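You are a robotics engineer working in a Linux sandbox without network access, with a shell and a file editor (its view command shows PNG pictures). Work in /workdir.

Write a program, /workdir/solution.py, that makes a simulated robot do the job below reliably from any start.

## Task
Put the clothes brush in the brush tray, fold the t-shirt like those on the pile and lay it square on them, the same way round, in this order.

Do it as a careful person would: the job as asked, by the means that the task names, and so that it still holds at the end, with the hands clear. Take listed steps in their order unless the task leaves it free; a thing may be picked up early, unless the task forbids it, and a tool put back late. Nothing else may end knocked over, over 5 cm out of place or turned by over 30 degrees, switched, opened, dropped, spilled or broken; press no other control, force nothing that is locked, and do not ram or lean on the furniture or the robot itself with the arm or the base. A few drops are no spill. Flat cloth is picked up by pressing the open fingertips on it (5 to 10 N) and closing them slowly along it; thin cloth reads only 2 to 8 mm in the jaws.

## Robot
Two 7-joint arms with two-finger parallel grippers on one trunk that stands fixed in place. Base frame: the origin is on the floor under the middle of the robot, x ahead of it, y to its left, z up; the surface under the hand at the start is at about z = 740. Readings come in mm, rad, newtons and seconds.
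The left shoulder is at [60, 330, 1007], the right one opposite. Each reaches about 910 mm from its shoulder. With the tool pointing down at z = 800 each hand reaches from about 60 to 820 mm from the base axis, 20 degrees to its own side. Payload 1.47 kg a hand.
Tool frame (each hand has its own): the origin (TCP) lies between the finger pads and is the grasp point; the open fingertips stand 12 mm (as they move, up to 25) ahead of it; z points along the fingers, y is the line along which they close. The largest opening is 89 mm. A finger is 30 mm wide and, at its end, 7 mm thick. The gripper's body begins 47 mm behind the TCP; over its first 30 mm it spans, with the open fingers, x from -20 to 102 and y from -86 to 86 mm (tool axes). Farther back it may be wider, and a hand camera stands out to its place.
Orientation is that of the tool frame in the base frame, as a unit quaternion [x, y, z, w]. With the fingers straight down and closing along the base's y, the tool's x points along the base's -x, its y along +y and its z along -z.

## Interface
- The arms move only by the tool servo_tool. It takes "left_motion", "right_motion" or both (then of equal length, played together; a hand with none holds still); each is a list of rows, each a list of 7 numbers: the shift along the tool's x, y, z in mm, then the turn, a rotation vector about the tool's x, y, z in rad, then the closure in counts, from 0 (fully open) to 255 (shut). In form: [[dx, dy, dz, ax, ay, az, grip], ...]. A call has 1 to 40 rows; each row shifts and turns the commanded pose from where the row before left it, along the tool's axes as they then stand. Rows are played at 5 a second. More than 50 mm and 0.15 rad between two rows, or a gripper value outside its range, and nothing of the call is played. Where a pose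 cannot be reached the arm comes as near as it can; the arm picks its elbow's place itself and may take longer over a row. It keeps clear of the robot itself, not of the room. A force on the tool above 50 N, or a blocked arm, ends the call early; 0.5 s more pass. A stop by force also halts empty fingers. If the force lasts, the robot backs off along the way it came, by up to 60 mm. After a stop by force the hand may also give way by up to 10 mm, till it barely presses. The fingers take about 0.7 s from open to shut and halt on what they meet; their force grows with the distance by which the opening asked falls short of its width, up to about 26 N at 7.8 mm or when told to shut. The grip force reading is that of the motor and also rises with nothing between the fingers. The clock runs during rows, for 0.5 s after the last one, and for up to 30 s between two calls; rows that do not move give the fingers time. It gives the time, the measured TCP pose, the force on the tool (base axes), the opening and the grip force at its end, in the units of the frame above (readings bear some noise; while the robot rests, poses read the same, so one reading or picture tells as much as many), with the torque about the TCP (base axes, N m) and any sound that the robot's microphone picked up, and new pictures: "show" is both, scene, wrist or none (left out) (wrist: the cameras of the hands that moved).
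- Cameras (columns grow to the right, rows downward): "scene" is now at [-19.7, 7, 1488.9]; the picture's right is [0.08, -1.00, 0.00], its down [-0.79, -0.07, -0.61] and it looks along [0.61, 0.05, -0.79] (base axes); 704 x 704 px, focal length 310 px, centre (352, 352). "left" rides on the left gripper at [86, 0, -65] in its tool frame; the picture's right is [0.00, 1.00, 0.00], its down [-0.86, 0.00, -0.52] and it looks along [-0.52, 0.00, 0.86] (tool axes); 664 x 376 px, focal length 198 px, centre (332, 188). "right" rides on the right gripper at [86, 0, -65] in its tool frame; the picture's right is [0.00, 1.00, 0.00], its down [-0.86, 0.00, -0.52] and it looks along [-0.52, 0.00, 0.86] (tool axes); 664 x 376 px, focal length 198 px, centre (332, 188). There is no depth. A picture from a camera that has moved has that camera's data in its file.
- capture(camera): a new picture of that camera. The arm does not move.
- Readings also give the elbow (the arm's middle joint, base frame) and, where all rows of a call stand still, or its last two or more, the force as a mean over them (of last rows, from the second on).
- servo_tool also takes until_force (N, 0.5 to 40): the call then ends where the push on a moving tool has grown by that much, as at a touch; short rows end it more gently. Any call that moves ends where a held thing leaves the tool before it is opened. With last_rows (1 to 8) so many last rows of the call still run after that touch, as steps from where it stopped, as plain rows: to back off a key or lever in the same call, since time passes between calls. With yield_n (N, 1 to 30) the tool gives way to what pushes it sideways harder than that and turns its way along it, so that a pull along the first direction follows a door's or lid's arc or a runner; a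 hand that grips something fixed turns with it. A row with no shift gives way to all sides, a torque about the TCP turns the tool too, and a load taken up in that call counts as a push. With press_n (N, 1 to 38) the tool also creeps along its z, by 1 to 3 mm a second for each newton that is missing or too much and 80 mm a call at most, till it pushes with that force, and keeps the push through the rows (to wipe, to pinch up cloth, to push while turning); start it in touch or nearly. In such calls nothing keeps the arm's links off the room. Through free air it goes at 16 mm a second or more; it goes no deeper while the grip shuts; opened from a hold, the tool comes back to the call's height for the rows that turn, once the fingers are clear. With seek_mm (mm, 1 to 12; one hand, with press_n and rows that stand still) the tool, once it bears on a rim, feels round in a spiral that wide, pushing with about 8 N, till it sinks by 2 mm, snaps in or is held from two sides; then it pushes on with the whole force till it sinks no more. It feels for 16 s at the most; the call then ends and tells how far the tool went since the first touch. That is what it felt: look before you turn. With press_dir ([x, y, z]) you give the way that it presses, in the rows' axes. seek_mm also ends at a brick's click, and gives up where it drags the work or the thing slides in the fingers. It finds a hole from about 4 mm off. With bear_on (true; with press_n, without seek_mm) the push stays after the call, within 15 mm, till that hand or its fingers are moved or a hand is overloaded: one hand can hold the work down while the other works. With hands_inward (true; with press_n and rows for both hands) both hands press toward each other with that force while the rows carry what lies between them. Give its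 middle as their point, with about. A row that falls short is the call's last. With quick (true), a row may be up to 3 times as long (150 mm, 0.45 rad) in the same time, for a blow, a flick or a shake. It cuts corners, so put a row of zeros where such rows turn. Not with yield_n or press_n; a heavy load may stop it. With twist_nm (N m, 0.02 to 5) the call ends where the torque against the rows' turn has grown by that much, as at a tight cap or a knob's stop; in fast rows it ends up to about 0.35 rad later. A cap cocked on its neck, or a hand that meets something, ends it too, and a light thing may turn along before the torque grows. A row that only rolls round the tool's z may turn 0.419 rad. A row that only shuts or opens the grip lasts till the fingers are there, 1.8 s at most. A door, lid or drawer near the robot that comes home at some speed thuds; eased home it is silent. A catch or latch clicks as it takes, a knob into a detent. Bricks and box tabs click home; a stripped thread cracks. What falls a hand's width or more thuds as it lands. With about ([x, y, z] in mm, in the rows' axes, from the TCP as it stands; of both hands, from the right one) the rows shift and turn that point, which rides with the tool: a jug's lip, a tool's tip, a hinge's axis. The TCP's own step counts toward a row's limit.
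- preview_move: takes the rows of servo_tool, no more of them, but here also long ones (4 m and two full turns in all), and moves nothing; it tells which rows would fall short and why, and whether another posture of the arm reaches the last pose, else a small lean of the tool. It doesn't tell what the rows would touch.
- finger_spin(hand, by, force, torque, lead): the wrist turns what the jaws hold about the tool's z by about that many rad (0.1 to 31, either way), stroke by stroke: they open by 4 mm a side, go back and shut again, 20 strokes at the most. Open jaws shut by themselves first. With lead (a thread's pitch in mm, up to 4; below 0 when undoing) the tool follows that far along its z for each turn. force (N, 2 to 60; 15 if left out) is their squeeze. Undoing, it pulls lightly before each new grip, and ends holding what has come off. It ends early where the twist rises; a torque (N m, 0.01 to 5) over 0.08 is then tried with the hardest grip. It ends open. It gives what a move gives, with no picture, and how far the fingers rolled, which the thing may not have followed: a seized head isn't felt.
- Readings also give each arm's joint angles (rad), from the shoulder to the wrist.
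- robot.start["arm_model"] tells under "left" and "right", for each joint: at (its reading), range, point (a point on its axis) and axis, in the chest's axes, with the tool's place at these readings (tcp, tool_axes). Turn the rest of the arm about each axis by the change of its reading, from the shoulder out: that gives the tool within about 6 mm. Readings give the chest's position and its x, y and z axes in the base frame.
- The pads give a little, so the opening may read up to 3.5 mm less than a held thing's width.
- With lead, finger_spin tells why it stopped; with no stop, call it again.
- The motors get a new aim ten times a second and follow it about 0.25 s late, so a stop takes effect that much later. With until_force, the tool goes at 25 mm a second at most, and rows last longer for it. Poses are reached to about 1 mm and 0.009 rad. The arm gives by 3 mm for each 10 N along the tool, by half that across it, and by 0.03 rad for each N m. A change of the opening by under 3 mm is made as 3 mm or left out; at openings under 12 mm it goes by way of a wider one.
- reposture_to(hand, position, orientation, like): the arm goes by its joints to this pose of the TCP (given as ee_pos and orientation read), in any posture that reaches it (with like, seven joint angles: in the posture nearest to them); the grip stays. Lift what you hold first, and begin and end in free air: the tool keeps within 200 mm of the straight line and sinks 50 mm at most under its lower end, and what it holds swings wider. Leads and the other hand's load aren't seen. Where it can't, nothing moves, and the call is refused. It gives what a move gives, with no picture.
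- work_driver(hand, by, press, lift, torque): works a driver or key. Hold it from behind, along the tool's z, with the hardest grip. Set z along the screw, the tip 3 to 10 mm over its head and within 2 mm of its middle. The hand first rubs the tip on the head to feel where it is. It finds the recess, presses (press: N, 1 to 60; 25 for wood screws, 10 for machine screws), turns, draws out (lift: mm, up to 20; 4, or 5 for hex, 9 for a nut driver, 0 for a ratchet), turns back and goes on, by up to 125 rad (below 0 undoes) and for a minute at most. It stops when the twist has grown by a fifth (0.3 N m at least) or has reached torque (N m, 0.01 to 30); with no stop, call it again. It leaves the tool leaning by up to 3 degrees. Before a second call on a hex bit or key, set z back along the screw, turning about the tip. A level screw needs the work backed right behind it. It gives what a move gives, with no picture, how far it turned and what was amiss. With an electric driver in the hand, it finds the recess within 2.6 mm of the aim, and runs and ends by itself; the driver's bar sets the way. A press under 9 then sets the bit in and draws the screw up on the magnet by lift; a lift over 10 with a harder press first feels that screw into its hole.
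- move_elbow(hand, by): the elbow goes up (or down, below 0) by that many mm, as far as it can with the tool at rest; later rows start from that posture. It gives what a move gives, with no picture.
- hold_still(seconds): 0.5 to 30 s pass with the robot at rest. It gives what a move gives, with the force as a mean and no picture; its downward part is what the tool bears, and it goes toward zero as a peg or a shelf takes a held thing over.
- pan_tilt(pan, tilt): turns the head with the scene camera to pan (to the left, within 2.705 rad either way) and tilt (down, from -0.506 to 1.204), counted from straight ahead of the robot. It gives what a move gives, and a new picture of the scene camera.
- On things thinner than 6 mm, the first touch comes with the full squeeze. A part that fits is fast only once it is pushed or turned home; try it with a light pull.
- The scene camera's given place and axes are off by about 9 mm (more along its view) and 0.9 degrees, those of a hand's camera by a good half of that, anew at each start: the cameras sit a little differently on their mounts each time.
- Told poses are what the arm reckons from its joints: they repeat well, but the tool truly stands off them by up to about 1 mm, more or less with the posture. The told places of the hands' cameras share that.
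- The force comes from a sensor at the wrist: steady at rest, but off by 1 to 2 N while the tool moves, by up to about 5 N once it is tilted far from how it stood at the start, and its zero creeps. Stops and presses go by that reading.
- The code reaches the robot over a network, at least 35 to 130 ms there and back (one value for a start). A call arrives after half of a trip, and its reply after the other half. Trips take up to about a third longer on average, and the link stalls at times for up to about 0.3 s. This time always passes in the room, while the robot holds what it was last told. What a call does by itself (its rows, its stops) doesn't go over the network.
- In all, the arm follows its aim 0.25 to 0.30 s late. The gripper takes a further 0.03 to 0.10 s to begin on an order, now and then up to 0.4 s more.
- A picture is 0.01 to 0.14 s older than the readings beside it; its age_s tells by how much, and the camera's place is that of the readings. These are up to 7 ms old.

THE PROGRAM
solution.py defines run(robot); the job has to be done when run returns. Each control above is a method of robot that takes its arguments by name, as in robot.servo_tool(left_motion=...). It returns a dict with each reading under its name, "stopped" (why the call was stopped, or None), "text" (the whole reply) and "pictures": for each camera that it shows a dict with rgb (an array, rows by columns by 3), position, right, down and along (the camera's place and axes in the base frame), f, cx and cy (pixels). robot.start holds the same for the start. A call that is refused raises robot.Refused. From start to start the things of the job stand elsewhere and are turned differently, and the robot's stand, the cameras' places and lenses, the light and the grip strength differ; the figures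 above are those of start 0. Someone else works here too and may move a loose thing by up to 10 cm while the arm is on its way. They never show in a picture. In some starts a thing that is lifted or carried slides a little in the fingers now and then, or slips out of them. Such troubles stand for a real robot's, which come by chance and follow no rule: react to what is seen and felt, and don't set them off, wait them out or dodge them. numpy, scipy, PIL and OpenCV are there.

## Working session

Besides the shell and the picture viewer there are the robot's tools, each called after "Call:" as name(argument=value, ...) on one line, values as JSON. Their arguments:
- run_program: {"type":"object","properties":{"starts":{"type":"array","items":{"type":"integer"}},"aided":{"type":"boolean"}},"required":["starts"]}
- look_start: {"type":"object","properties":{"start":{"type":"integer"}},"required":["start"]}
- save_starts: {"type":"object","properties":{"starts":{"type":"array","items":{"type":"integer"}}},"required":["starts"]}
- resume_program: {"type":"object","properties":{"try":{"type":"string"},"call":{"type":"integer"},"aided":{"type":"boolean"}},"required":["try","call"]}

Start 0 reads:
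clock: 0.0
left_ee_pos: [407.0, 220.7, 1048.1]
left_orientation: [0.001, 1.0, 0.0, 0.001]
left_wrist_force: [0.0, 0.0, 0.0]
left_ft_torque: [0.0, 0.0, 0.0]
left_grip_width: 88.7
left_gripper_force: 0.2
left_joint angles: [0.648, -0.412, -0.283, 2.194, -0.115, 1.346, -2.73]
left_elbow: [11.9, 385.1, 1296.1]
right_ee_pos: [427.8, -177.0, 1007.8]
right_orientation: [0.0, 1.0, 0.002, 0.0]
right_wrist_force: [0.0, 0.0, 0.0]
right_ft_torque: [0.0, 0.0, 0.0]
right_grip_width: 88.7
right_gripper_force: 0.1
right_joint angles: [1.431, -0.45, -0.888, 2.183, -0.358, 1.271, -2.436]
right_elbow: [86.9, -433.2, 1285.0]
chest position: [0.1, -0.1, 1007.0]
chest axes: [[1.0, -0.0004, 0.0], [0.0004, 1.0, 0.0], [0.0, 0.0, 1.0]]
head pan, tilt: [0.086, 0.913]
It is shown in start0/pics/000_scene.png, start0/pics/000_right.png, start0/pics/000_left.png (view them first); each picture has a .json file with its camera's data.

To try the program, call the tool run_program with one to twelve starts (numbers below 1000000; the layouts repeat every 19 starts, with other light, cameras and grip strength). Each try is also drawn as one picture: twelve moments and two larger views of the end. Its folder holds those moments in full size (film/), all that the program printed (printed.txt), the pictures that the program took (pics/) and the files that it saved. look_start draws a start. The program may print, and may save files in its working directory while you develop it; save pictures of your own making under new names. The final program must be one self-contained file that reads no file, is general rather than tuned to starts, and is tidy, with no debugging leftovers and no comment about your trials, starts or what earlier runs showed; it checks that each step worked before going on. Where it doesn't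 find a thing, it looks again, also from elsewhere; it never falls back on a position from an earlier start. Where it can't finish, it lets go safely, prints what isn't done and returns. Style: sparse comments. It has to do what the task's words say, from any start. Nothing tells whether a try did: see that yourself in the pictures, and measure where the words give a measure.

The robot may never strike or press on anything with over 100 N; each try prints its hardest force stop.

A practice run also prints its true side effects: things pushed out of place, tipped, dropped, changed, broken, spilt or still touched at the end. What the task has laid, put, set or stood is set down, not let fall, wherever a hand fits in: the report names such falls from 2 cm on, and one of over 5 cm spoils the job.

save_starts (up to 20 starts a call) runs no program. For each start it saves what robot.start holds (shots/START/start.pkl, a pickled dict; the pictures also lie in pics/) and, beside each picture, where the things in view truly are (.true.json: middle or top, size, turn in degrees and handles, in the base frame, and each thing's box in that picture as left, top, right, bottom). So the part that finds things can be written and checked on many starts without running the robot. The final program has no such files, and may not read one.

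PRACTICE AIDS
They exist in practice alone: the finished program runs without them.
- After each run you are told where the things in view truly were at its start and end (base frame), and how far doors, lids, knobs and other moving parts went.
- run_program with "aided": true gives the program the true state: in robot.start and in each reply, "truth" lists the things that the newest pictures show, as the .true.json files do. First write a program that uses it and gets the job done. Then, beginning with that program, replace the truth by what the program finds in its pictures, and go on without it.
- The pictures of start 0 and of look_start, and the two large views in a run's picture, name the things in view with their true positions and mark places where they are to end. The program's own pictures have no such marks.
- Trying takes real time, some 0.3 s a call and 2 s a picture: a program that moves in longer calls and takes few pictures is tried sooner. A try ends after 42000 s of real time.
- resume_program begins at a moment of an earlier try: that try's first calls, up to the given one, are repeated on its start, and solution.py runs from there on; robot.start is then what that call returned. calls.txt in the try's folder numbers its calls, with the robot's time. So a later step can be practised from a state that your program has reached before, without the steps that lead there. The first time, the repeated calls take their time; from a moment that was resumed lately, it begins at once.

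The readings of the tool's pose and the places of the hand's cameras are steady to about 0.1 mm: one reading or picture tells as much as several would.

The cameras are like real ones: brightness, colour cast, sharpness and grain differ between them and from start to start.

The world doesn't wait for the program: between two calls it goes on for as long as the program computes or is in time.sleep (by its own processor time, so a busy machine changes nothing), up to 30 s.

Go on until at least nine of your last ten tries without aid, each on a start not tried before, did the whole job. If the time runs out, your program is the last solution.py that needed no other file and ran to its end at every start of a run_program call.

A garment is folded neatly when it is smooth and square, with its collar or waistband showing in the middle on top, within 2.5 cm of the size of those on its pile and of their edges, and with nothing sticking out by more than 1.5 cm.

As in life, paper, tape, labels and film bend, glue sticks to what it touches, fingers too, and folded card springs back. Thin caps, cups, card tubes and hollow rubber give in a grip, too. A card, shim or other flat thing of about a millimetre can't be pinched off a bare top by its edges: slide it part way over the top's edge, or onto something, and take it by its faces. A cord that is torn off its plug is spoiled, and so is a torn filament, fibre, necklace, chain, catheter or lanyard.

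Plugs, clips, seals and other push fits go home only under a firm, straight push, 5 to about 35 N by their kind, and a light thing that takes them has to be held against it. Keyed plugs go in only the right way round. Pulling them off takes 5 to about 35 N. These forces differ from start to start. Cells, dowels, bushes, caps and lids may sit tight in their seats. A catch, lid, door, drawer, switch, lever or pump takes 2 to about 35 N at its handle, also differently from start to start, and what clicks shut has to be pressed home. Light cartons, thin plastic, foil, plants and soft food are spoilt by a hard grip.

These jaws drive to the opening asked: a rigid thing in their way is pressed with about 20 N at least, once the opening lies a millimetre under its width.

```bash
cd /workdir; ls -laR . | head -50; cat start0/pics/*.json; nproc; free -g; python3 -V
```

```text
.:
total 16
drwxr-xr-x  4 agent agent 4096 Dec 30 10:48 .
drwxr-xr-x 22 root  root  4096 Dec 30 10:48 ..
drwxr-xr-x  2 agent agent 4096 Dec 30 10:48 pics
drwxr-xr-x  3 agent agent 4096 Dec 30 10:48 start0

./pics:
total 8
drwxr-xr-x 2 agent agent 4096 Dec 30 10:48 .
drwxr-xr-x 4 agent agent 4096 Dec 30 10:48 ..

./start0:
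total 12
drwxr-xr-x 3 agent agent 4096 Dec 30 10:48 .
drwxr-xr-x 4 agent agent 4096 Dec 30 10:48 ..
drwxr-xr-x 2 agent agent 4096 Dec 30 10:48 pics

./start0/pics:
total 1452
drwxr-xr-x 2 agent agent   4096 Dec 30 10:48 .
drwxr-xr-x 3 agent agent   4096 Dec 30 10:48 ..
-rw-r--r-- 1 agent agent    195 Jan  1  1970 000_left.json
-rw-r--r-- 1 agent agent 352568 Jan  1  1970 000_left.png
-rw-r--r-- 1 agent agent    192 Jan  1  1970 000_right.json
-rw-r--r-- 1 agent agent 430689 Jan  1  1970 000_right.png
-rw-r--r-- 1 agent agent    193 Jan  1  1970 000_scene.json
-rw-r--r-- 1 agent agent 675658 Jan  1  1970 000_scene.png
{"position": [320.7, 220.9, 1113.1], "right": [0.0013, 1.0, -0.0011], "down": [0.8545, -0.0005, 0.5194], "along": [0.5194, -0.0016, -0.8545], "f": 197.6, "cx": 332.0, "cy": 188.0, "age_s": 0.086}{"position": [341.5, -177.1, 1073.5], "right": [-0.001, 1.0, 0.0028], "down": [0.855, -0.0006, 0.5187], "along": [0.5187, 0.003, -0.8549], "f": 197.6, "cx": 332.0, "cy": 188.0, "age_s": 0.099}{"position": [-19.7, 7.0, 1488.9], "right": [0.0843, -0.9964, 0.0], "down": [-0.7887, -0.0667, -0.6112], "along": [0.609, 0.0515, -0.7915], "f": 309.9, "cx": 352.0, "cy": 352.0, "age_s": 0.102}2
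               total        used        free      shared  buff/cache   available
Mem:               3           0           3           0           0           3
Swap:              0           0           0
Python 3.13.15
```

View /workdir/start0/pics/000_scene.png

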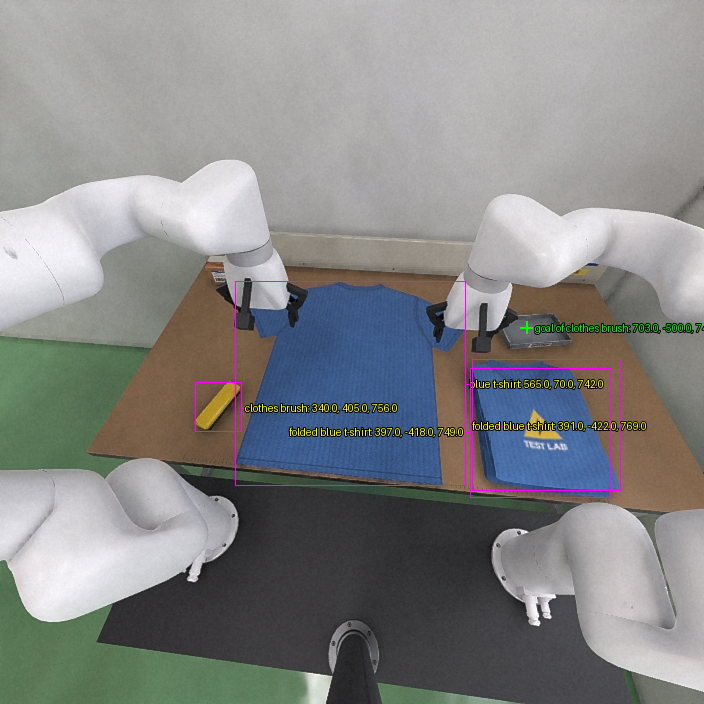

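View /workdir/start0/pics/000_left.png

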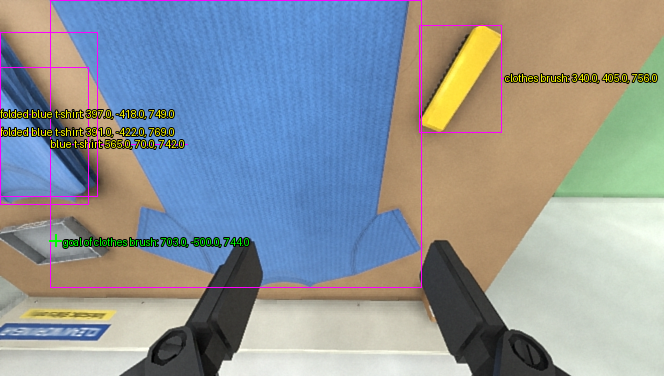

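View /workdir/start0/pics/000_right.png

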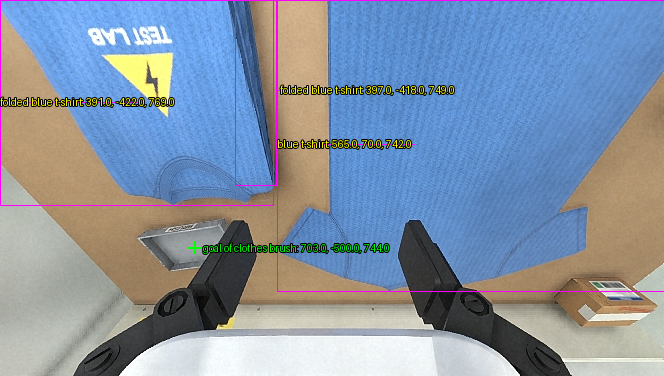

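Call:
save_starts(starts=[0,1,2,3,4,5,6,7,8,9,10,11,12,13,14,15,16,17,18])

```text
shots/0: start.pkl, pics/000_scene.true.json, pics/000_right.true.json, pics/000_left.true.json
shots/1: start.pkl, pics/000_scene.true.json, pics/000_right.true.json, pics/000_left.true.json
shots/2: start.pkl, pics/000_scene.true.json, pics/000_right.true.json, pics/000_left.true.json
shots/3: start.pkl, pics/000_scene.true.json, pics/000_right.true.json, pics/000_left.true.json
shots/4: start.pkl, pics/000_scene.true.json, pics/000_right.true.json, pics/000_left.true.json
shots/5: start.pkl, pics/000_scene.true.json, pics/000_right.true.json, pics/000_left.true.json
shots/6: start.pkl, pics/000_scene.true.json, pics/000_right.true.json, pics/000_left.true.json
shots/7: start.pkl, pics/000_scene.true.json, pics/000_right.true.json, pics/000_left.true.json
shots/8: start.pkl, pics/000_scene.true.json, pics/000_right.true.json, pics/000_left.true.json
shots/9: start.pkl, pics/000_scene.true.json, pics/000_right.true.json, pics/000_left.true.json
shots/10: start.pkl, pics/000_scene.true.json, pics/000_right.true.json, pics/000_left.true.json
shots/11: start.pkl, pics/000_scene.true.json, pics/000_right.true.json, pics/000_left.true.json
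shots/12: start.pkl, pics/000_scene.true.json, pics/000_right.true.json, pics/000_left.true.json
shots/13: start.pkl, pics/000_scene.true.json, pics/000_right.true.json, pics/000_left.true.json
shots/14: start.pkl, pics/000_scene.true.json, pics/000_right.true.json, pics/000_left.true.json
shots/15: start.pkl, pics/000_scene.true.json, pics/000_right.true.json, pics/000_left.true.json
shots/16: start.pkl, pics/000_scene.true.json, pics/000_right.true.json, pics/000_left.true.json
shots/17: start.pkl, pics/000_scene.true.json, pics/000_right.true.json, pics/000_left.true.json
shots/18: start.pkl, pics/000_scene.true.json, pics/000_right.true.json, pics/000_left.true.json
```

```bash
cd /workdir; ls shots/0 shots/0/pics; cat shots/0/pics/000_scene.true.json; echo; python3 -c "
import pickle
d=pickle.load(open('shots/0/start.pkl','rb'))
for k,v in d.items():
    if k=='pictures':
        for c,p in v.items(): print(c,{a:(b if a!='rgb' else b.shape) for a,b in p.items()})
    else: print(k,v)
"
python3 -c "
import json
for s in range(19):
    t=json.load(open(f'shots/{s}/pics/000_scene.true.json'))
    print(s)
    for o in (t if isinstance(t,list) else t['things']): print('   ',o)
"; pip list 2>/dev/null
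```

```text
shots/0:
pics
start.pkl

shots/0/pics:
000_left.json
000_left.png
000_left.true.json
000_right.json
000_right.png
000_right.true.json
000_scene.json
000_scene.png
000_scene.true.json
{"time_s": 0.0, "things": [{"name": "clothes brush", "centre": [340.0, 405.0, 756.0], "size": [140.0, 42.0, 33.0], "yaw": -20.0, "tilt": 0, "foot_top_z": [740.0, 773.0], "box": [195, 382, 241, 431]}, {"name": "brush tray", "top": [703.0, -500.0, 744.0], "size": [188.0, 108.0], "yaw": -79.0}, {"name": "blue t-shirt", "centre": [565.0, 70.0, 742.0], "corners": [[198.0, -179.0, 742.0], [738.0, -302.0, 742.0], [738.0, 442.0, 742.0], [198.0, 319.0, 742.0]], "top_z": 746.0, "own_corners": [[198.0, -179.0, 742.0], [198.0, 319.0, 742.0], [748.0, 432.0, 741.0], [747.0, -292.0, 741.0]], "lies_open": 1.0, "neck": [878.0, 70.0, 742.0], "box": [235, 281, 465, 485]}, {"name": "folded blue t-shirt", "centre": [391.0, -422.0, 769.0], "size": [286.0, 372.0, 20.0], "yaw": -89.0, "tilt": 0, "foot_top_z": [760.0, 779.0], "box": [472, 359, 620, 490]}, {"name": "folded blue t-shirt", "centre": [397.0, -418.0, 749.0], "size": [286.0, 372.0, 20.0], "yaw": -91.0, "tilt": 0, "foot_top_z": [736.0, 762.0], "box": [470, 368, 610, 497]}]}
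stopped None
text clock: 0.0
left_ee_pos: [407.0, 220.7, 1048.1]
left_orientation: [0.001, 1.0, 0.0, 0.001]
left_wrist_force: [0.0, 0.0, 0.0]
left_ft_torque: [0.0, 0.0, 0.0]
left_grip_width: 88.7
left_gripper_force: 0.2
left_joint angles: [0.648, -0.412, -0.283, 2.194, -0.115, 1.346, -2.73]
left_elbow: [11.9, 385.1, 1296.1]
right_ee_pos: [427.8, -177.0, 1007.8]
right_orientation: [0.0, 1.0, 0.002, 0.0]
right_wrist_force: [0.0, 0.0, 0.0]
right_ft_torque: [0.0, 0.0, 0.0]
right_grip_width: 88.7
right_gripper_force: 0.1
right_joint angles: [1.431, -0.45, -0.888, 2.183, -0.358, 1.271, -2.436]
right_elbow: [86.9, -433.2, 1285.0]
chest position: [0.1, -0.1, 1007.0]
chest axes: [[1.0, -0.0004, 0.0], [0.0004, 1.0, 0.0], [0.0, 0.0, 1.0]]
head pan, tilt: [0.086, 0.913]
clock 0.0
left_ee_pos [407.0, 220.7, 1048.1]
left_orientation [0.001, 1.0, 0.0, 0.001]
left_wrist_force [0.0, 0.0, 0.0]
left_ft_torque [0.0, 0.0, 0.0]
left_grip_width 88.7
left_gripper_force 0.2
left_joint angles [0.648, -0.412, -0.283, 2.194, -0.115, 1.346, -2.73]
left_elbow [11.9, 385.1, 1296.1]
right_ee_pos [427.8, -177.0, 1007.8]
right_orientation [0.0, 1.0, 0.002, 0.0]
right_wrist_force [0.0, 0.0, 0.0]
right_ft_torque [0.0, 0.0, 0.0]
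right_grip_width 88.7
right_gripper_force 0.1
right_joint angles [1.431, -0.45, -0.888, 2.183, -0.358, 1.271, -2.436]
right_elbow [86.9, -433.2, 1285.0]
chest position [0.1, -0.1, 1007.0]
chest axes [[1.0, -0.0004, 0.0], [0.0004, 1.0, 0.0], [0.0, 0.0, 1.0]]
head pan, tilt [0.086, 0.913]
scene {'position': array([ -19.7,    7. , 1488.9]), 'right': array([ 0.0843, -0.9964,  0.    ]), 'down': array([-0.7887, -0.0667, -0.6112]), 'along': array([ 0.609 ,  0.0515, -0.7915]), 'f': 309.9, 'cx': 352.0, 'cy': 352.0, 'age_s': 0.102, 'rgb': (704, 704, 3)}
right {'position': array([ 341.5, -177.1, 1073.5]), 'right': array([-0.001 ,  1.    ,  0.0028]), 'down': array([ 8.550e-01, -6.000e-04,  5.187e-01]), 'along': array([ 0.5187,  0.003 , -0.8549]), 'f': 197.6, 'cx': 332.0, 'cy': 188.0, 'age_s': 0.099, 'rgb': (376, 664, 3)}
left {'position': array([ 320.7,  220.9, 1113.1]), 'right': array([ 0.0013,  1.    , -0.0011]), 'down': array([ 8.545e-01, -5.000e-04,  5.194e-01]), 'along': array([ 0.5194, -0.0016, -0.8545]), 'f': 197.6, 'cx': 332.0, 'cy': 188.0, 'age_s': 0.086, 'rgb': (376, 664, 3)}
arm_model {'left': {'at': [0.64822, -0.4126, -0.28205, 2.1937, -0.11589, 1.34582, -2.72882], 'range': [[-3.05433, 3.05433], [-2.02458, 2.05949], [-3.05433, 3.05433], [-0.05236, 3.15905], [-3.05433, 3.05433], [-1.65806, 3.10669], [-3.05433, 3.05433]], 'point': [[60.0, 330.0, 0.0], [60.0, 330.0, 0.0], [-33.6, 400.9, 268.4], [12.0, 384.7, 288.6], [336.9, 251.5, 287.8], [336.9, 251.5, 287.8], [406.6, 220.9, 190.9]], 'axis': [[0.0, 0.0, -1.0], [0.6038, 0.7971, 0.0], [0.3196, -0.2421, -0.9161], [0.3768, 0.9196, -0.1116], [-0.8926, 0.3926, 0.2217], [0.4028, 0.9153, 0.0011], [-0.0018, -0.0004, 1.0]], 'slides': [False, False, False, False, False, False, False], 'tcp': [406.9, 221.0, 41.1], 'tool_axes': [[-1.0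, 0.0019, -0.0018], [0.0019, 1.0, 0.0004], [0.0018, 0.0004, -1.0]]}, 'right': {'at': [1.43169, -0.45117, -0.88785, 2.18323, -0.35832, 1.27095, -2.43665], 'range': [[-3.05433, 3.05433], [-2.02458, 2.05949], [-3.05433, 3.05433], [-0.05236, 3.15905], [-3.05433, 3.05433], [-1.65806, 3.10669], [-3.05433, 3.05433]], 'point': [[60.0, -330.0, 0.0], [60.0, -330.0, 0.0], [42.3, -456.5, 263.7], [86.8, -432.6, 278.1], [369.9, -227.2, 247.4], [369.9, -227.2, 247.4], [427.8, -177.6, 150.6]], 'axis': [[0.0, 0.0, 1.0], [-0.9903, 0.1387, 0.0], [-0.0605, -0.4317, 0.9], [-0.5282, 0.7789, 0.3382], [0.7278, 0.6204, -0.2923], [-0.6481, 0.7616, 0.003], [0.0005, 0.0043, -1.0]], 'slides': [False, False, False, False, False, False, False], 'tcp': [427.9, -176.9, 0.8], 'tool_axes': [[-1.0, -0.0001, -0.0005], [-0.0001, 1.0, 0.0043], [0.0005, 0.0043, -1.0]]}}
0
    {'name': 'clothes brush', 'centre': [340.0, 405.0, 756.0], 'size': [140.0, 42.0, 33.0], 'yaw': -20.0, 'tilt': 0, 'foot_top_z': [740.0, 773.0], 'box': [195, 382, 241, 431]}
    {'name': 'brush tray', 'top': [703.0, -500.0, 744.0], 'size': [188.0, 108.0], 'yaw': -79.0}
    {'name': 'blue t-shirt', 'centre': [565.0, 70.0, 742.0], 'corners': [[198.0, -179.0, 742.0], [738.0, -302.0, 742.0], [738.0, 442.0, 742.0], [198.0, 319.0, 742.0]], 'top_z': 746.0, 'own_corners': [[198.0, -179.0, 742.0], [198.0, 319.0, 742.0], [748.0, 432.0, 741.0], [747.0, -292.0, 741.0]], 'lies_open': 1.0, 'neck': [878.0, 70.0, 742.0], 'box': [235, 281, 465, 485]}
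    {'name': 'folded blue t-shirt', 'centre': [391.0, -422.0, 769.0], 'size': [286.0, 372.0, 20.0], 'yaw': -89.0, 'tilt': 0, 'foot_top_z': [760.0, 779.0], 'box': [472, 359, 620, 490]}
    {'name': 'folded blue t-shirt', 'centre': [397.0, -418.0, 749.0], 'size': [286.0, 372.0, 20.0], 'yaw': -91.0, 'tilt': 0, 'foot_top_z': [736.0, 762.0], 'box': [470, 368, 610, 497]}
1
    {'name': 'clothes brush', 'centre': [485.0, 525.0, 756.0], 'size': [140.0, 42.0, 33.0], 'yaw': 12.0, 'tilt': 0, 'foot_top_z': [740.0, 773.0], 'box': [202, 311, 225, 349]}
    {'name': 'brush tray', 'top': [700.0, -373.0, 744.0], 'size': [188.0, 108.0], 'yaw': -84.0}
    {'name': 'blue t-shirt', 'centre': [565.0, 120.0, 742.0], 'corners': [[198.0, -129.0, 742.0], [738.0, -252.0, 742.0], [738.0, 492.0, 742.0], [198.0, 369.0, 742.0]], 'top_z': 746.0, 'own_corners': [[198.0, -129.0, 742.0], [198.0, 369.0, 742.0], [748.0, 482.0, 741.0], [747.0, -242.0, 741.0]], 'lies_open': 1.0, 'neck': [878.0, 120.0, 742.0], 'box': [230, 260, 448, 449]}
    {'name': 'folded blue t-shirt', 'centre': [390.0, -369.0, 769.0], 'size': [286.0, 372.0, 20.0], 'yaw': -89.0, 'tilt': 0, 'foot_top_z': [760.0, 779.0], 'box': [452, 338, 575, 460]}
    {'name': 'folded blue t-shirt', 'centre': [396.0, -365.0, 749.0], 'size': [286.0, 372.0, 20.0], 'yaw': -92.0, 'tilt': 0, 'foot_top_z': [736.0, 762.0], 'box': [450, 346, 566, 466]}
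    {'name': 'brush tray', 'centre': [700.0, -373.0, 752.0], 'size': [200.0, 120.0, 24.0], 'yaw': -84.0, 'tilt': 0, 'foot_top_z': [740.0, 764.0], 'box': [459, 296, 525, 328]}
2
    {'name': 'clothes brush', 'centre': [437.0, 474.0, 756.0], 'size': [140.0, 42.0, 33.0], 'yaw': 0.0, 'tilt': 0, 'foot_top_z': [740.0, 773.0], 'box': [185, 280, 221, 329]}
    {'name': 'brush tray', 'top': [742.0, -330.0, 744.0], 'size': [188.0, 108.0], 'yaw': -100.0}
    {'name': 'blue t-shirt', 'centre': [565.0, 170.0, 742.0], 'corners': [[198.0, -79.0, 742.0], [738.0, -202.0, 742.0], [738.0, 542.0, 742.0], [198.0, 419.0, 742.0]], 'top_z': 746.0, 'own_corners': [[198.0, -79.0, 742.0], [198.0, 419.0, 742.0], [748.0, 532.0, 741.0], [747.0, -192.0, 741.0]], 'lies_open': 1.0, 'neck': [878.0, 170.0, 742.0], 'box': [189, 203, 472, 435]}
    {'name': 'folded blue t-shirt', 'centre': [393.0, -332.0, 769.0], 'size': [286.0, 372.0, 20.0], 'yaw': -87.0, 'tilt': 0, 'foot_top_z': [760.0, 779.0], 'box': [467, 305, 610, 454]}
    {'name': 'folded blue t-shirt', 'centre': [397.0, -325.0, 749.0], 'size': [286.0, 372.0, 20.0], 'yaw': -90.0, 'tilt': 0, 'foot_top_z': [736.0, 762.0], 'box': [463, 315, 598, 461]}
3
    {'name': 'clothes brush', 'centre': [351.0, 616.0, 756.0], 'size': [140.0, 42.0, 33.0], 'yaw': 147.0, 'tilt': 0, 'foot_top_z': [740.0, 773.0], 'box': [123, 240, 185, 285]}
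    {'name': 'brush tray', 'top': [742.0, -282.0, 744.0], 'size': [188.0, 108.0], 'yaw': -53.0}
    {'name': 'blue t-shirt', 'centre': [565.0, 220.0, 742.0], 'corners': [[198.0, -29.0, 742.0], [738.0, -152.0, 742.0], [738.0, 592.0, 742.0], [198.0, 469.0, 742.0]], 'top_z': 746.0, 'own_corners': [[198.0, -29.0, 742.0], [198.0, 469.0, 742.0], [748.0, 582.0, 741.0], [747.0, -142.0, 741.0]], 'lies_open': 1.0, 'neck': [878.0, 220.0, 742.0], 'box': [187, 141, 499, 395]}
    {'name': 'folded blue t-shirt', 'centre': [391.0, -272.0, 769.0], 'size': [286.0, 372.0, 20.0], 'yaw': -89.0, 'tilt': 0, 'foot_top_z': [760.0, 779.0], 'box': [465, 266, 608, 433]}
    {'name': 'folded blue t-shirt', 'centre': [397.0, -268.0, 749.0], 'size': [286.0, 372.0, 20.0], 'yaw': -91.0, 'tilt': 0, 'foot_top_z': [736.0, 762.0], 'box': [456, 274, 594, 439]}
4
    {'name': 'clothes brush', 'centre': [405.0, 485.0, 756.0], 'size': [140.0, 42.0, 33.0], 'yaw': 151.0, 'tilt': 0, 'foot_top_z': [740.0, 773.0], 'box': [160, 268, 211, 316]}
    {'name': 'brush tray', 'top': [740.0, -472.0, 744.0], 'size': [188.0, 108.0], 'yaw': -86.0}
    {'name': 'blue t-shirt', 'centre': [565.0, 70.0, 742.0], 'corners': [[198.0, -179.0, 742.0], [738.0, -302.0, 742.0], [738.0, 442.0, 742.0], [198.0, 319.0, 742.0]], 'top_z': 746.0, 'own_corners': [[198.0, -179.0, 742.0], [198.0, 319.0, 742.0], [748.0, 432.0, 741.0], [747.0, -292.0, 741.0]], 'lies_open': 1.0, 'neck': [878.0, 70.0, 742.0], 'box': [233, 170, 492, 396]}
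    {'name': 'folded blue t-shirt', 'centre': [389.0, -421.0, 769.0], 'size': [286.0, 372.0, 20.0], 'yaw': -90.0, 'tilt': 0, 'foot_top_z': [760.0, 779.0], 'box': [490, 264, 630, 402]}
    {'name': 'folded blue t-shirt', 'centre': [394.0, -418.0, 749.0], 'size': [286.0, 372.0, 20.0], 'yaw': -93.0, 'tilt': 0, 'foot_top_z': [736.0, 762.0], 'box': [488, 275, 618, 407]}
5
    {'name': 'clothes brush', 'centre': [514.0, 483.0, 756.0], 'size': [140.0, 42.0, 33.0], 'yaw': 21.0, 'tilt': 0, 'foot_top_z': [740.0, 773.0], 'box': [205, 274, 224, 318]}
    {'name': 'brush tray', 'top': [689.0, -371.0, 744.0], 'size': [188.0, 108.0], 'yaw': -80.0}
    {'name': 'blue t-shirt', 'centre': [565.0, 170.0, 742.0], 'corners': [[198.0, -79.0, 742.0], [738.0, -202.0, 742.0], [738.0, 542.0, 742.0], [198.0, 419.0, 742.0]], 'top_z': 746.0, 'own_corners': [[198.0, -79.0, 742.0], [198.0, 419.0, 742.0], [748.0, 532.0, 741.0], [747.0, -192.0, 741.0]], 'lies_open': 1.0, 'neck': [878.0, 170.0, 742.0], 'box': [194, 218, 467, 442]}
    {'name': 'folded blue t-shirt', 'centre': [390.0, -340.0, 769.0], 'size': [286.0, 372.0, 20.0], 'yaw': -89.0, 'tilt': 0, 'foot_top_z': [760.0, 779.0], 'box': [467, 314, 606, 460]}
    {'name': 'folded blue t-shirt', 'centre': [395.0, -336.0, 749.0], 'size': [286.0, 372.0, 20.0], 'yaw': -92.0, 'tilt': 0, 'foot_top_z': [736.0, 762.0], 'box': [463, 324, 595, 467]}
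6
    {'name': 'clothes brush', 'centre': [326.0, 409.0, 756.0], 'size': [140.0, 42.0, 33.0], 'yaw': 1.0, 'tilt': 0, 'foot_top_z': [740.0, 773.0], 'box': [217, 371, 249, 418]}
    {'name': 'brush tray', 'top': [760.0, -391.0, 744.0], 'size': [188.0, 108.0], 'yaw': -64.0}
    {'name': 'blue t-shirt', 'centre': [565.0, 120.0, 742.0], 'corners': [[198.0, -129.0, 742.0], [738.0, -252.0, 742.0], [738.0, 492.0, 742.0], [198.0, 369.0, 742.0]], 'top_z': 746.0, 'own_corners': [[198.0, -129.0, 742.0], [198.0, 369.0, 742.0], [748.0, 482.0, 741.0], [747.0, -242.0, 741.0]], 'lies_open': 1.0, 'neck': [878.0, 120.0, 742.0], 'box': [232, 276, 464, 470]}
    {'name': 'folded blue t-shirt', 'centre': [391.0, -375.0, 769.0], 'size': [286.0, 372.0, 20.0], 'yaw': -89.0, 'tilt': 0, 'foot_top_z': [760.0, 779.0], 'box': [463, 353, 602, 483]}
    {'name': 'folded blue t-shirt', 'centre': [397.0, -370.0, 749.0], 'size': [286.0, 372.0, 20.0], 'yaw': -91.0, 'tilt': 0, 'foot_top_z': [736.0, 762.0], 'box': [461, 362, 592, 489]}
7
    {'name': 'clothes brush', 'centre': [429.0, 494.0, 756.0], 'size': [140.0, 42.0, 33.0], 'yaw': 49.0, 'tilt': 0, 'foot_top_z': [740.0, 773.0], 'box': [148, 287, 192, 334]}
    {'name': 'brush tray', 'top': [687.0, -448.0, 744.0], 'size': [188.0, 108.0], 'yaw': -90.0}
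    {'name': 'blue t-shirt', 'centre': [565.0, 70.0, 742.0], 'corners': [[198.0, -179.0, 742.0], [738.0, -302.0, 742.0], [738.0, 442.0, 742.0], [198.0, 319.0, 742.0]], 'top_z': 746.0, 'own_corners': [[198.0, -179.0, 742.0], [198.0, 319.0, 742.0], [748.0, 432.0, 741.0], [747.0, -292.0, 741.0]], 'lies_open': 1.0, 'neck': [878.0, 70.0, 742.0], 'box': [214, 200, 494, 439]}
    {'name': 'folded blue t-shirt', 'centre': [391.0, -422.0, 769.0], 'size': [286.0, 372.0, 20.0], 'yaw': -89.0, 'tilt': 0, 'foot_top_z': [760.0, 779.0], 'box': [492, 299, 648, 447]}
    {'name': 'folded blue t-shirt', 'centre': [397.0, -418.0, 749.0], 'size': [286.0, 372.0, 20.0], 'yaw': -91.0, 'tilt': 0, 'foot_top_z': [736.0, 762.0], 'box': [490, 310, 635, 455]}
8
    {'name': 'clothes brush', 'centre': [552.0, 560.0, 756.0], 'size': [140.0, 42.0, 33.0], 'yaw': 1.0, 'tilt': 0, 'foot_top_z': [740.0, 773.0], 'box': [213, 259, 244, 297]}
    {'name': 'brush tray', 'top': [772.0, -346.0, 744.0], 'size': [188.0, 108.0], 'yaw': -126.0}
    {'name': 'blue t-shirt', 'centre': [565.0, 170.0, 742.0], 'corners': [[198.0, -79.0, 742.0], [738.0, -202.0, 742.0], [738.0, 542.0, 742.0], [198.0, 419.0, 742.0]], 'top_z': 746.0, 'own_corners': [[198.0, -79.0, 742.0], [198.0, 419.0, 742.0], [748.0, 532.0, 741.0], [747.0, -192.0, 741.0]], 'lies_open': 1.0, 'neck': [878.0, 170.0, 742.0], 'box': [225, 224, 483, 435]}
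    {'name': 'folded blue t-shirt', 'centre': [391.0, -322.0, 769.0], 'size': [286.0, 372.0, 20.0], 'yaw': -89.0, 'tilt': 0, 'foot_top_z': [760.0, 779.0], 'box': [472, 318, 602, 461]}
    {'name': 'folded blue t-shirt', 'centre': [397.0, -318.0, 749.0], 'size': [286.0, 372.0, 20.0], 'yaw': -91.0, 'tilt': 0, 'foot_top_z': [736.0, 762.0], 'box': [465, 326, 591, 467]}
9
    {'name': 'clothes brush', 'centre': [416.0, 485.0, 756.0], 'size': [140.0, 42.0, 33.0], 'yaw': 19.0, 'tilt': 0, 'foot_top_z': [740.0, 773.0], 'box': [184, 248, 207, 300]}
    {'name': 'brush tray', 'top': [732.0, -372.0, 744.0], 'size': [188.0, 108.0], 'yaw': -111.0}
    {'name': 'blue t-shirt', 'centre': [565.0, 170.0, 742.0], 'corners': [[198.0, -79.0, 742.0], [738.0, -202.0, 742.0], [738.0, 542.0, 742.0], [198.0, 419.0, 742.0]], 'top_z': 746.0, 'own_corners': [[198.0, -79.0, 742.0], [198.0, 419.0, 742.0], [748.0, 532.0, 741.0], [747.0, -192.0, 741.0]], 'lies_open': 1.0, 'neck': [878.0, 170.0, 742.0], 'box': [192, 157, 487, 402]}
    {'name': 'folded blue t-shirt', 'centre': [391.0, -322.0, 769.0], 'size': [286.0, 372.0, 20.0], 'yaw': -89.0, 'tilt': 0, 'foot_top_z': [760.0, 779.0], 'box': [475, 267, 615, 422]}
    {'name': 'folded blue t-shirt', 'centre': [397.0, -318.0, 749.0], 'size': [286.0, 372.0, 20.0], 'yaw': -91.0, 'tilt': 0, 'foot_top_z': [736.0, 762.0], 'box': [466, 278, 602, 429]}
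10
    {'name': 'clothes brush', 'centre': [487.0, 500.0, 756.0], 'size': [140.0, 42.0, 33.0], 'yaw': -23.0, 'tilt': 0, 'foot_top_z': [740.0, 773.0], 'box': [159, 282, 209, 329]}
    {'name': 'brush tray', 'top': [684.0, -395.0, 744.0], 'size': [188.0, 108.0], 'yaw': -82.0}
    {'name': 'blue t-shirt', 'centre': [565.0, 120.0, 742.0], 'corners': [[198.0, -129.0, 742.0], [738.0, -252.0, 742.0], [738.0, 492.0, 742.0], [198.0, 369.0, 742.0]], 'top_z': 746.0, 'own_corners': [[198.0, -129.0, 742.0], [198.0, 369.0, 742.0], [748.0, 482.0, 741.0], [747.0, -242.0, 741.0]], 'lies_open': 1.0, 'neck': [878.0, 120.0, 742.0], 'box': [203, 209, 467, 440]}
    {'name': 'folded blue t-shirt', 'centre': [391.0, -372.0, 769.0], 'size': [286.0, 372.0, 20.0], 'yaw': -89.0, 'tilt': 0, 'foot_top_z': [760.0, 779.0], 'box': [474, 299, 630, 442]}
    {'name': 'folded blue t-shirt', 'centre': [397.0, -368.0, 749.0], 'size': [286.0, 372.0, 20.0], 'yaw': -91.0, 'tilt': 0, 'foot_top_z': [736.0, 762.0], 'box': [472, 311, 618, 450]}
11
    {'name': 'clothes brush', 'centre': [540.0, 541.0, 756.0], 'size': [140.0, 42.0, 33.0], 'yaw': -121.0, 'tilt': 0, 'foot_top_z': [740.0, 773.0], 'box': [153, 236, 199, 275]}
    {'name': 'brush tray', 'top': [697.0, -428.0, 744.0], 'size': [188.0, 108.0], 'yaw': -75.0}
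    {'name': 'blue t-shirt', 'centre': [565.0, 70.0, 742.0], 'corners': [[198.0, -179.0, 742.0], [738.0, -302.0, 742.0], [738.0, 442.0, 742.0], [198.0, 319.0, 742.0]], 'top_z': 746.0, 'own_corners': [[198.0, -179.0, 742.0], [198.0, 319.0, 742.0], [748.0, 432.0, 741.0], [747.0, -292.0, 741.0]], 'lies_open': 1.0, 'neck': [878.0, 70.0, 742.0], 'box': [220, 183, 500, 422]}
    {'name': 'folded blue t-shirt', 'centre': [391.0, -422.0, 769.0], 'size': [286.0, 372.0, 20.0], 'yaw': -89.0, 'tilt': 0, 'foot_top_z': [760.0, 779.0], 'box': [496, 285, 648, 435]}
    {'name': 'folded blue t-shirt', 'centre': [397.0, -418.0, 749.0], 'size': [286.0, 372.0, 20.0], 'yaw': -91.0, 'tilt': 0, 'foot_top_z': [736.0, 762.0], 'box': [493, 295, 635, 442]}
12
    {'name': 'clothes brush', 'centre': [476.0, 476.0, 756.0], 'size': [140.0, 42.0, 33.0], 'yaw': -1.0, 'tilt': 0, 'foot_top_z': [740.0, 773.0], 'box': [224, 274, 254, 314]}
    {'name': 'brush tray', 'top': [757.0, -384.0, 744.0], 'size': [188.0, 108.0], 'yaw': -75.0}
    {'name': 'blue t-shirt', 'centre': [565.0, 170.0, 742.0], 'corners': [[198.0, -79.0, 742.0], [738.0, -202.0, 742.0], [738.0, 542.0, 742.0], [198.0, 419.0, 742.0]], 'top_z': 746.0, 'own_corners': [[198.0, -79.0, 742.0], [198.0, 419.0, 742.0], [748.0, 532.0, 741.0], [747.0, -192.0, 741.0]], 'lies_open': 1.0, 'neck': [878.0, 170.0, 742.0], 'box': [223, 218, 461, 418]}
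    {'name': 'folded blue t-shirt', 'centre': [391.0, -322.0, 769.0], 'size': [286.0, 372.0, 20.0], 'yaw': -89.0, 'tilt': 0, 'foot_top_z': [760.0, 779.0], 'box': [455, 308, 574, 440]}
    {'name': 'folded blue t-shirt', 'centre': [397.0, -318.0, 749.0], 'size': [286.0, 372.0, 20.0], 'yaw': -91.0, 'tilt': 0, 'foot_top_z': [736.0, 762.0], 'box': [448, 316, 563, 445]}
13
    {'name': 'clothes brush', 'centre': [338.0, 502.0, 756.0], 'size': [140.0, 42.0, 33.0], 'yaw': 176.0, 'tilt': 0, 'foot_top_z': [740.0, 773.0], 'box': [160, 326, 197, 375]}
    {'name': 'brush tray', 'top': [708.0, -484.0, 744.0], 'size': [188.0, 108.0], 'yaw': -84.0}
    {'name': 'blue t-shirt', 'centre': [565.0, 70.0, 742.0], 'corners': [[198.0, -179.0, 742.0], [738.0, -302.0, 742.0], [738.0, 442.0, 742.0], [198.0, 319.0, 742.0]], 'top_z': 746.0, 'own_corners': [[198.0, -179.0, 742.0], [198.0, 319.0, 742.0], [748.0, 432.0, 741.0], [747.0, -292.0, 741.0]], 'lies_open': 1.0, 'neck': [878.0, 70.0, 742.0], 'box': [235, 221, 458, 423]}
    {'name': 'folded blue t-shirt', 'centre': [391.0, -422.0, 769.0], 'size': [286.0, 372.0, 20.0], 'yaw': -89.0, 'tilt': 0, 'foot_top_z': [760.0, 779.0], 'box': [468, 302, 602, 424]}
    {'name': 'folded blue t-shirt', 'centre': [397.0, -418.0, 749.0], 'size': [286.0, 372.0, 20.0], 'yaw': -91.0, 'tilt': 0, 'foot_top_z': [736.0, 762.0], 'box': [466, 312, 592, 431]}
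14
    {'name': 'clothes brush', 'centre': [353.0, 587.0, 756.0], 'size': [140.0, 42.0, 33.0], 'yaw': 2.0, 'tilt': 0, 'foot_top_z': [740.0, 773.0], 'box': [201, 307, 217, 319]}
    {'name': 'brush tray', 'top': [742.0, -323.0, 744.0], 'size': [188.0, 108.0], 'yaw': -114.0}
    {'name': 'blue t-shirt', 'centre': [565.0, 220.0, 742.0], 'corners': [[198.0, -29.0, 742.0], [738.0, -152.0, 742.0], [739.0, 592.0, 742.0], [198.0, 469.0, 742.0]], 'top_z': 746.0, 'own_corners': [[198.0, -29.0, 742.0], [198.0, 469.0, 742.0], [748.0, 582.0, 741.0], [747.0, -142.0, 741.0]], 'lies_open': 1.0, 'neck': [878.0, 220.0, 742.0], 'box': [231, 234, 445, 417]}
    {'name': 'folded blue t-shirt', 'centre': [388.0, -267.0, 769.0], 'size': [286.0, 372.0, 20.0], 'yaw': -89.0, 'tilt': 0, 'foot_top_z': [760.0, 779.0], 'box': [427, 318, 534, 440]}
    {'name': 'folded blue t-shirt', 'centre': [393.0, -264.0, 749.0], 'size': [286.0, 372.0, 20.0], 'yaw': -92.0, 'tilt': 0, 'foot_top_z': [736.0, 762.0], 'box': [420, 325, 525, 445]}
15
    {'name': 'clothes brush', 'centre': [480.0, 621.0, 756.0], 'size': [140.0, 42.0, 33.0], 'yaw': -11.0, 'tilt': 0, 'foot_top_z': [740.0, 773.0], 'box': [163, 271, 203, 312]}
    {'name': 'brush tray', 'top': [695.0, -362.0, 744.0], 'size': [188.0, 108.0], 'yaw': -77.0}
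    {'name': 'blue t-shirt', 'centre': [565.0, 170.0, 742.0], 'corners': [[198.0, -79.0, 742.0], [738.0, -202.0, 742.0], [738.0, 542.0, 742.0], [198.0, 419.0, 742.0]], 'top_z': 746.0, 'own_corners': [[198.0, -79.0, 742.0], [198.0, 419.0, 742.0], [748.0, 532.0, 741.0], [747.0, -192.0, 741.0]], 'lies_open': 1.0, 'neck': [878.0, 170.0, 742.0], 'box': [213, 219, 457, 421]}
    {'name': 'folded blue t-shirt', 'centre': [391.0, -322.0, 769.0], 'size': [286.0, 372.0, 20.0], 'yaw': -89.0, 'tilt': 0, 'foot_top_z': [760.0, 779.0], 'box': [454, 306, 579, 437]}
    {'name': 'folded blue t-shirt', 'centre': [397.0, -318.0, 749.0], 'size': [286.0, 372.0, 20.0], 'yaw': -91.0, 'tilt': 0, 'foot_top_z': [736.0, 762.0], 'box': [449, 315, 568, 443]}
16
    {'name': 'clothes brush', 'centre': [539.0, 575.0, 756.0], 'size': [140.0, 42.0, 33.0], 'yaw': 21.0, 'tilt': 0, 'foot_top_z': [740.0, 773.0], 'box': [188, 250, 207, 293]}
    {'name': 'brush tray', 'top': [721.0, -397.0, 744.0], 'size': [188.0, 108.0], 'yaw': -83.0}
    {'name': 'blue t-shirt', 'centre': [565.0, 170.0, 742.0], 'corners': [[198.0, -79.0, 742.0], [738.0, -202.0, 742.0], [738.0, 542.0, 742.0], [198.0, 419.0, 742.0]], 'top_z': 746.0, 'own_corners': [[198.0, -79.0, 742.0], [198.0, 419.0, 742.0], [748.0, 532.0, 741.0], [747.0, -192.0, 741.0]], 'lies_open': 1.0, 'neck': [878.0, 170.0, 742.0], 'box': [206, 203, 482, 430]}
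    {'name': 'folded blue t-shirt', 'centre': [391.0, -322.0, 769.0], 'size': [286.0, 372.0, 20.0], 'yaw': -89.0, 'tilt': 0, 'foot_top_z': [760.0, 779.0], 'box': [473, 301, 614, 449]}
    {'name': 'folded blue t-shirt', 'centre': [397.0, -318.0, 749.0], 'size': [286.0, 372.0, 20.0], 'yaw': -91.0, 'tilt': 0, 'foot_top_z': [736.0, 762.0], 'box': [467, 310, 602, 456]}
17
    {'name': 'clothes brush', 'centre': [458.0, 537.0, 756.0], 'size': [140.0, 42.0, 33.0], 'yaw': 20.0, 'tilt': 0, 'foot_top_z': [740.0, 773.0], 'box': [176, 296, 195, 340]}
    {'name': 'brush tray', 'top': [685.0, -402.0, 744.0], 'size': [188.0, 108.0], 'yaw': -81.0}
    {'name': 'blue t-shirt', 'centre': [565.0, 170.0, 742.0], 'corners': [[198.0, -79.0, 742.0], [738.0, -202.0, 742.0], [738.0, 542.0, 742.0], [198.0, 419.0, 742.0]], 'top_z': 746.0, 'own_corners': [[198.0, -79.0, 742.0], [198.0, 419.0, 742.0], [748.0, 532.0, 741.0], [747.0, -192.0, 741.0]], 'lies_open': 1.0, 'neck': [878.0, 170.0, 742.0], 'box': [195, 228, 447, 434]}
    {'name': 'folded blue t-shirt', 'centre': [391.0, -322.0, 769.0], 'size': [286.0, 372.0, 20.0], 'yaw': -89.0, 'tilt': 0, 'foot_top_z': [760.0, 779.0], 'box': [442, 311, 573, 439]}
    {'name': 'folded blue t-shirt', 'centre': [397.0, -318.0, 749.0], 'size': [286.0, 372.0, 20.0], 'yaw': -91.0, 'tilt': 0, 'foot_top_z': [736.0, 762.0], 'box': [440, 321, 557, 446]}
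18
    {'name': 'clothes brush', 'centre': [453.0, 628.0, 756.0], 'size': [140.0, 42.0, 33.0], 'yaw': -3.0, 'tilt': 0, 'foot_top_z': [740.0, 773.0], 'box': [114, 254, 159, 305]}
    {'name': 'brush tray', 'top': [717.0, -444.0, 744.0], 'size': [188.0, 108.0], 'yaw': -107.0}
    {'name': 'blue t-shirt', 'centre': [565.0, 120.0, 742.0], 'corners': [[198.0, -129.0, 742.0], [738.0, -252.0, 742.0], [738.0, 492.0, 742.0], [198.0, 369.0, 742.0]], 'top_z': 746.0, 'own_corners': [[198.0, -129.0, 742.0], [198.0, 369.0, 742.0], [748.0, 482.0, 741.0], [747.0, -242.0, 741.0]], 'lies_open': 1.0, 'neck': [878.0, 120.0, 742.0], 'box': [209, 183, 491, 432]}
    {'name': 'folded blue t-shirt', 'centre': [394.0, -387.0, 769.0], 'size': [286.0, 372.0, 20.0], 'yaw': -88.0, 'tilt': 0, 'foot_top_z': [760.0, 779.0], 'box': [500, 291, 659, 448]}
    {'name': 'folded blue t-shirt', 'centre': [398.0, -382.0, 749.0], 'size': [286.0, 372.0, 20.0], 'yaw': -90.0, 'tilt': 0, 'foot_top_z': [736.0, 762.0], 'box': [497, 302, 646, 456]}
```

```bash
cd /workdir; mkdir -p view; python3 -c "
from PIL import Image
for k,rng in enumerate([range(0,6),range(6,12),range(12,19)]):
    W=Image.new('RGB',(704*3,500*((len(rng)+2)//3)))
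    for i,s in enumerate(rng):
        im=Image.open(f'shots/{s}/pics/000_scene.png').crop((0,60,704,560))
        W.paste(im,((i%3)*704,(i//3)*500))
    W.save(f'view/starts{k}.png')
"; pip list 2>/dev/null; python3 -c "import cv2,scipy,numpy;print(cv2.__version__,scipy.__version__,numpy.__version__)"; python3 -c "import matplotlib; print(matplotlib.__version__)"; which gcc g++ cc clang
```

```text
4.12.0 1.16.1 2.3.5Traceback (most recent call last):
  File "<string>", line 1, in <module>
    import matplotlib; print(matplotlib.__version__)
    ^^^^^^^^^^^^^^^^^
ModuleNotFoundError: No module named 'matplotlib'
which: no gcc in (/usr/local/sbin:/usr/local/bin:/usr/sbin:/usr/bin:/sbin:/bin)
which: no g++ in (/usr/local/sbin:/usr/local/bin:/usr/sbin:/usr/bin:/sbin:/bin)
which: no cc in (/usr/local/sbin:/usr/local/bin:/usr/sbin:/usr/bin:/sbin:/bin)
which: no clang in (/usr/local/sbin:/usr/local/bin:/usr/sbin:/usr/bin:/sbin:/bin)
```

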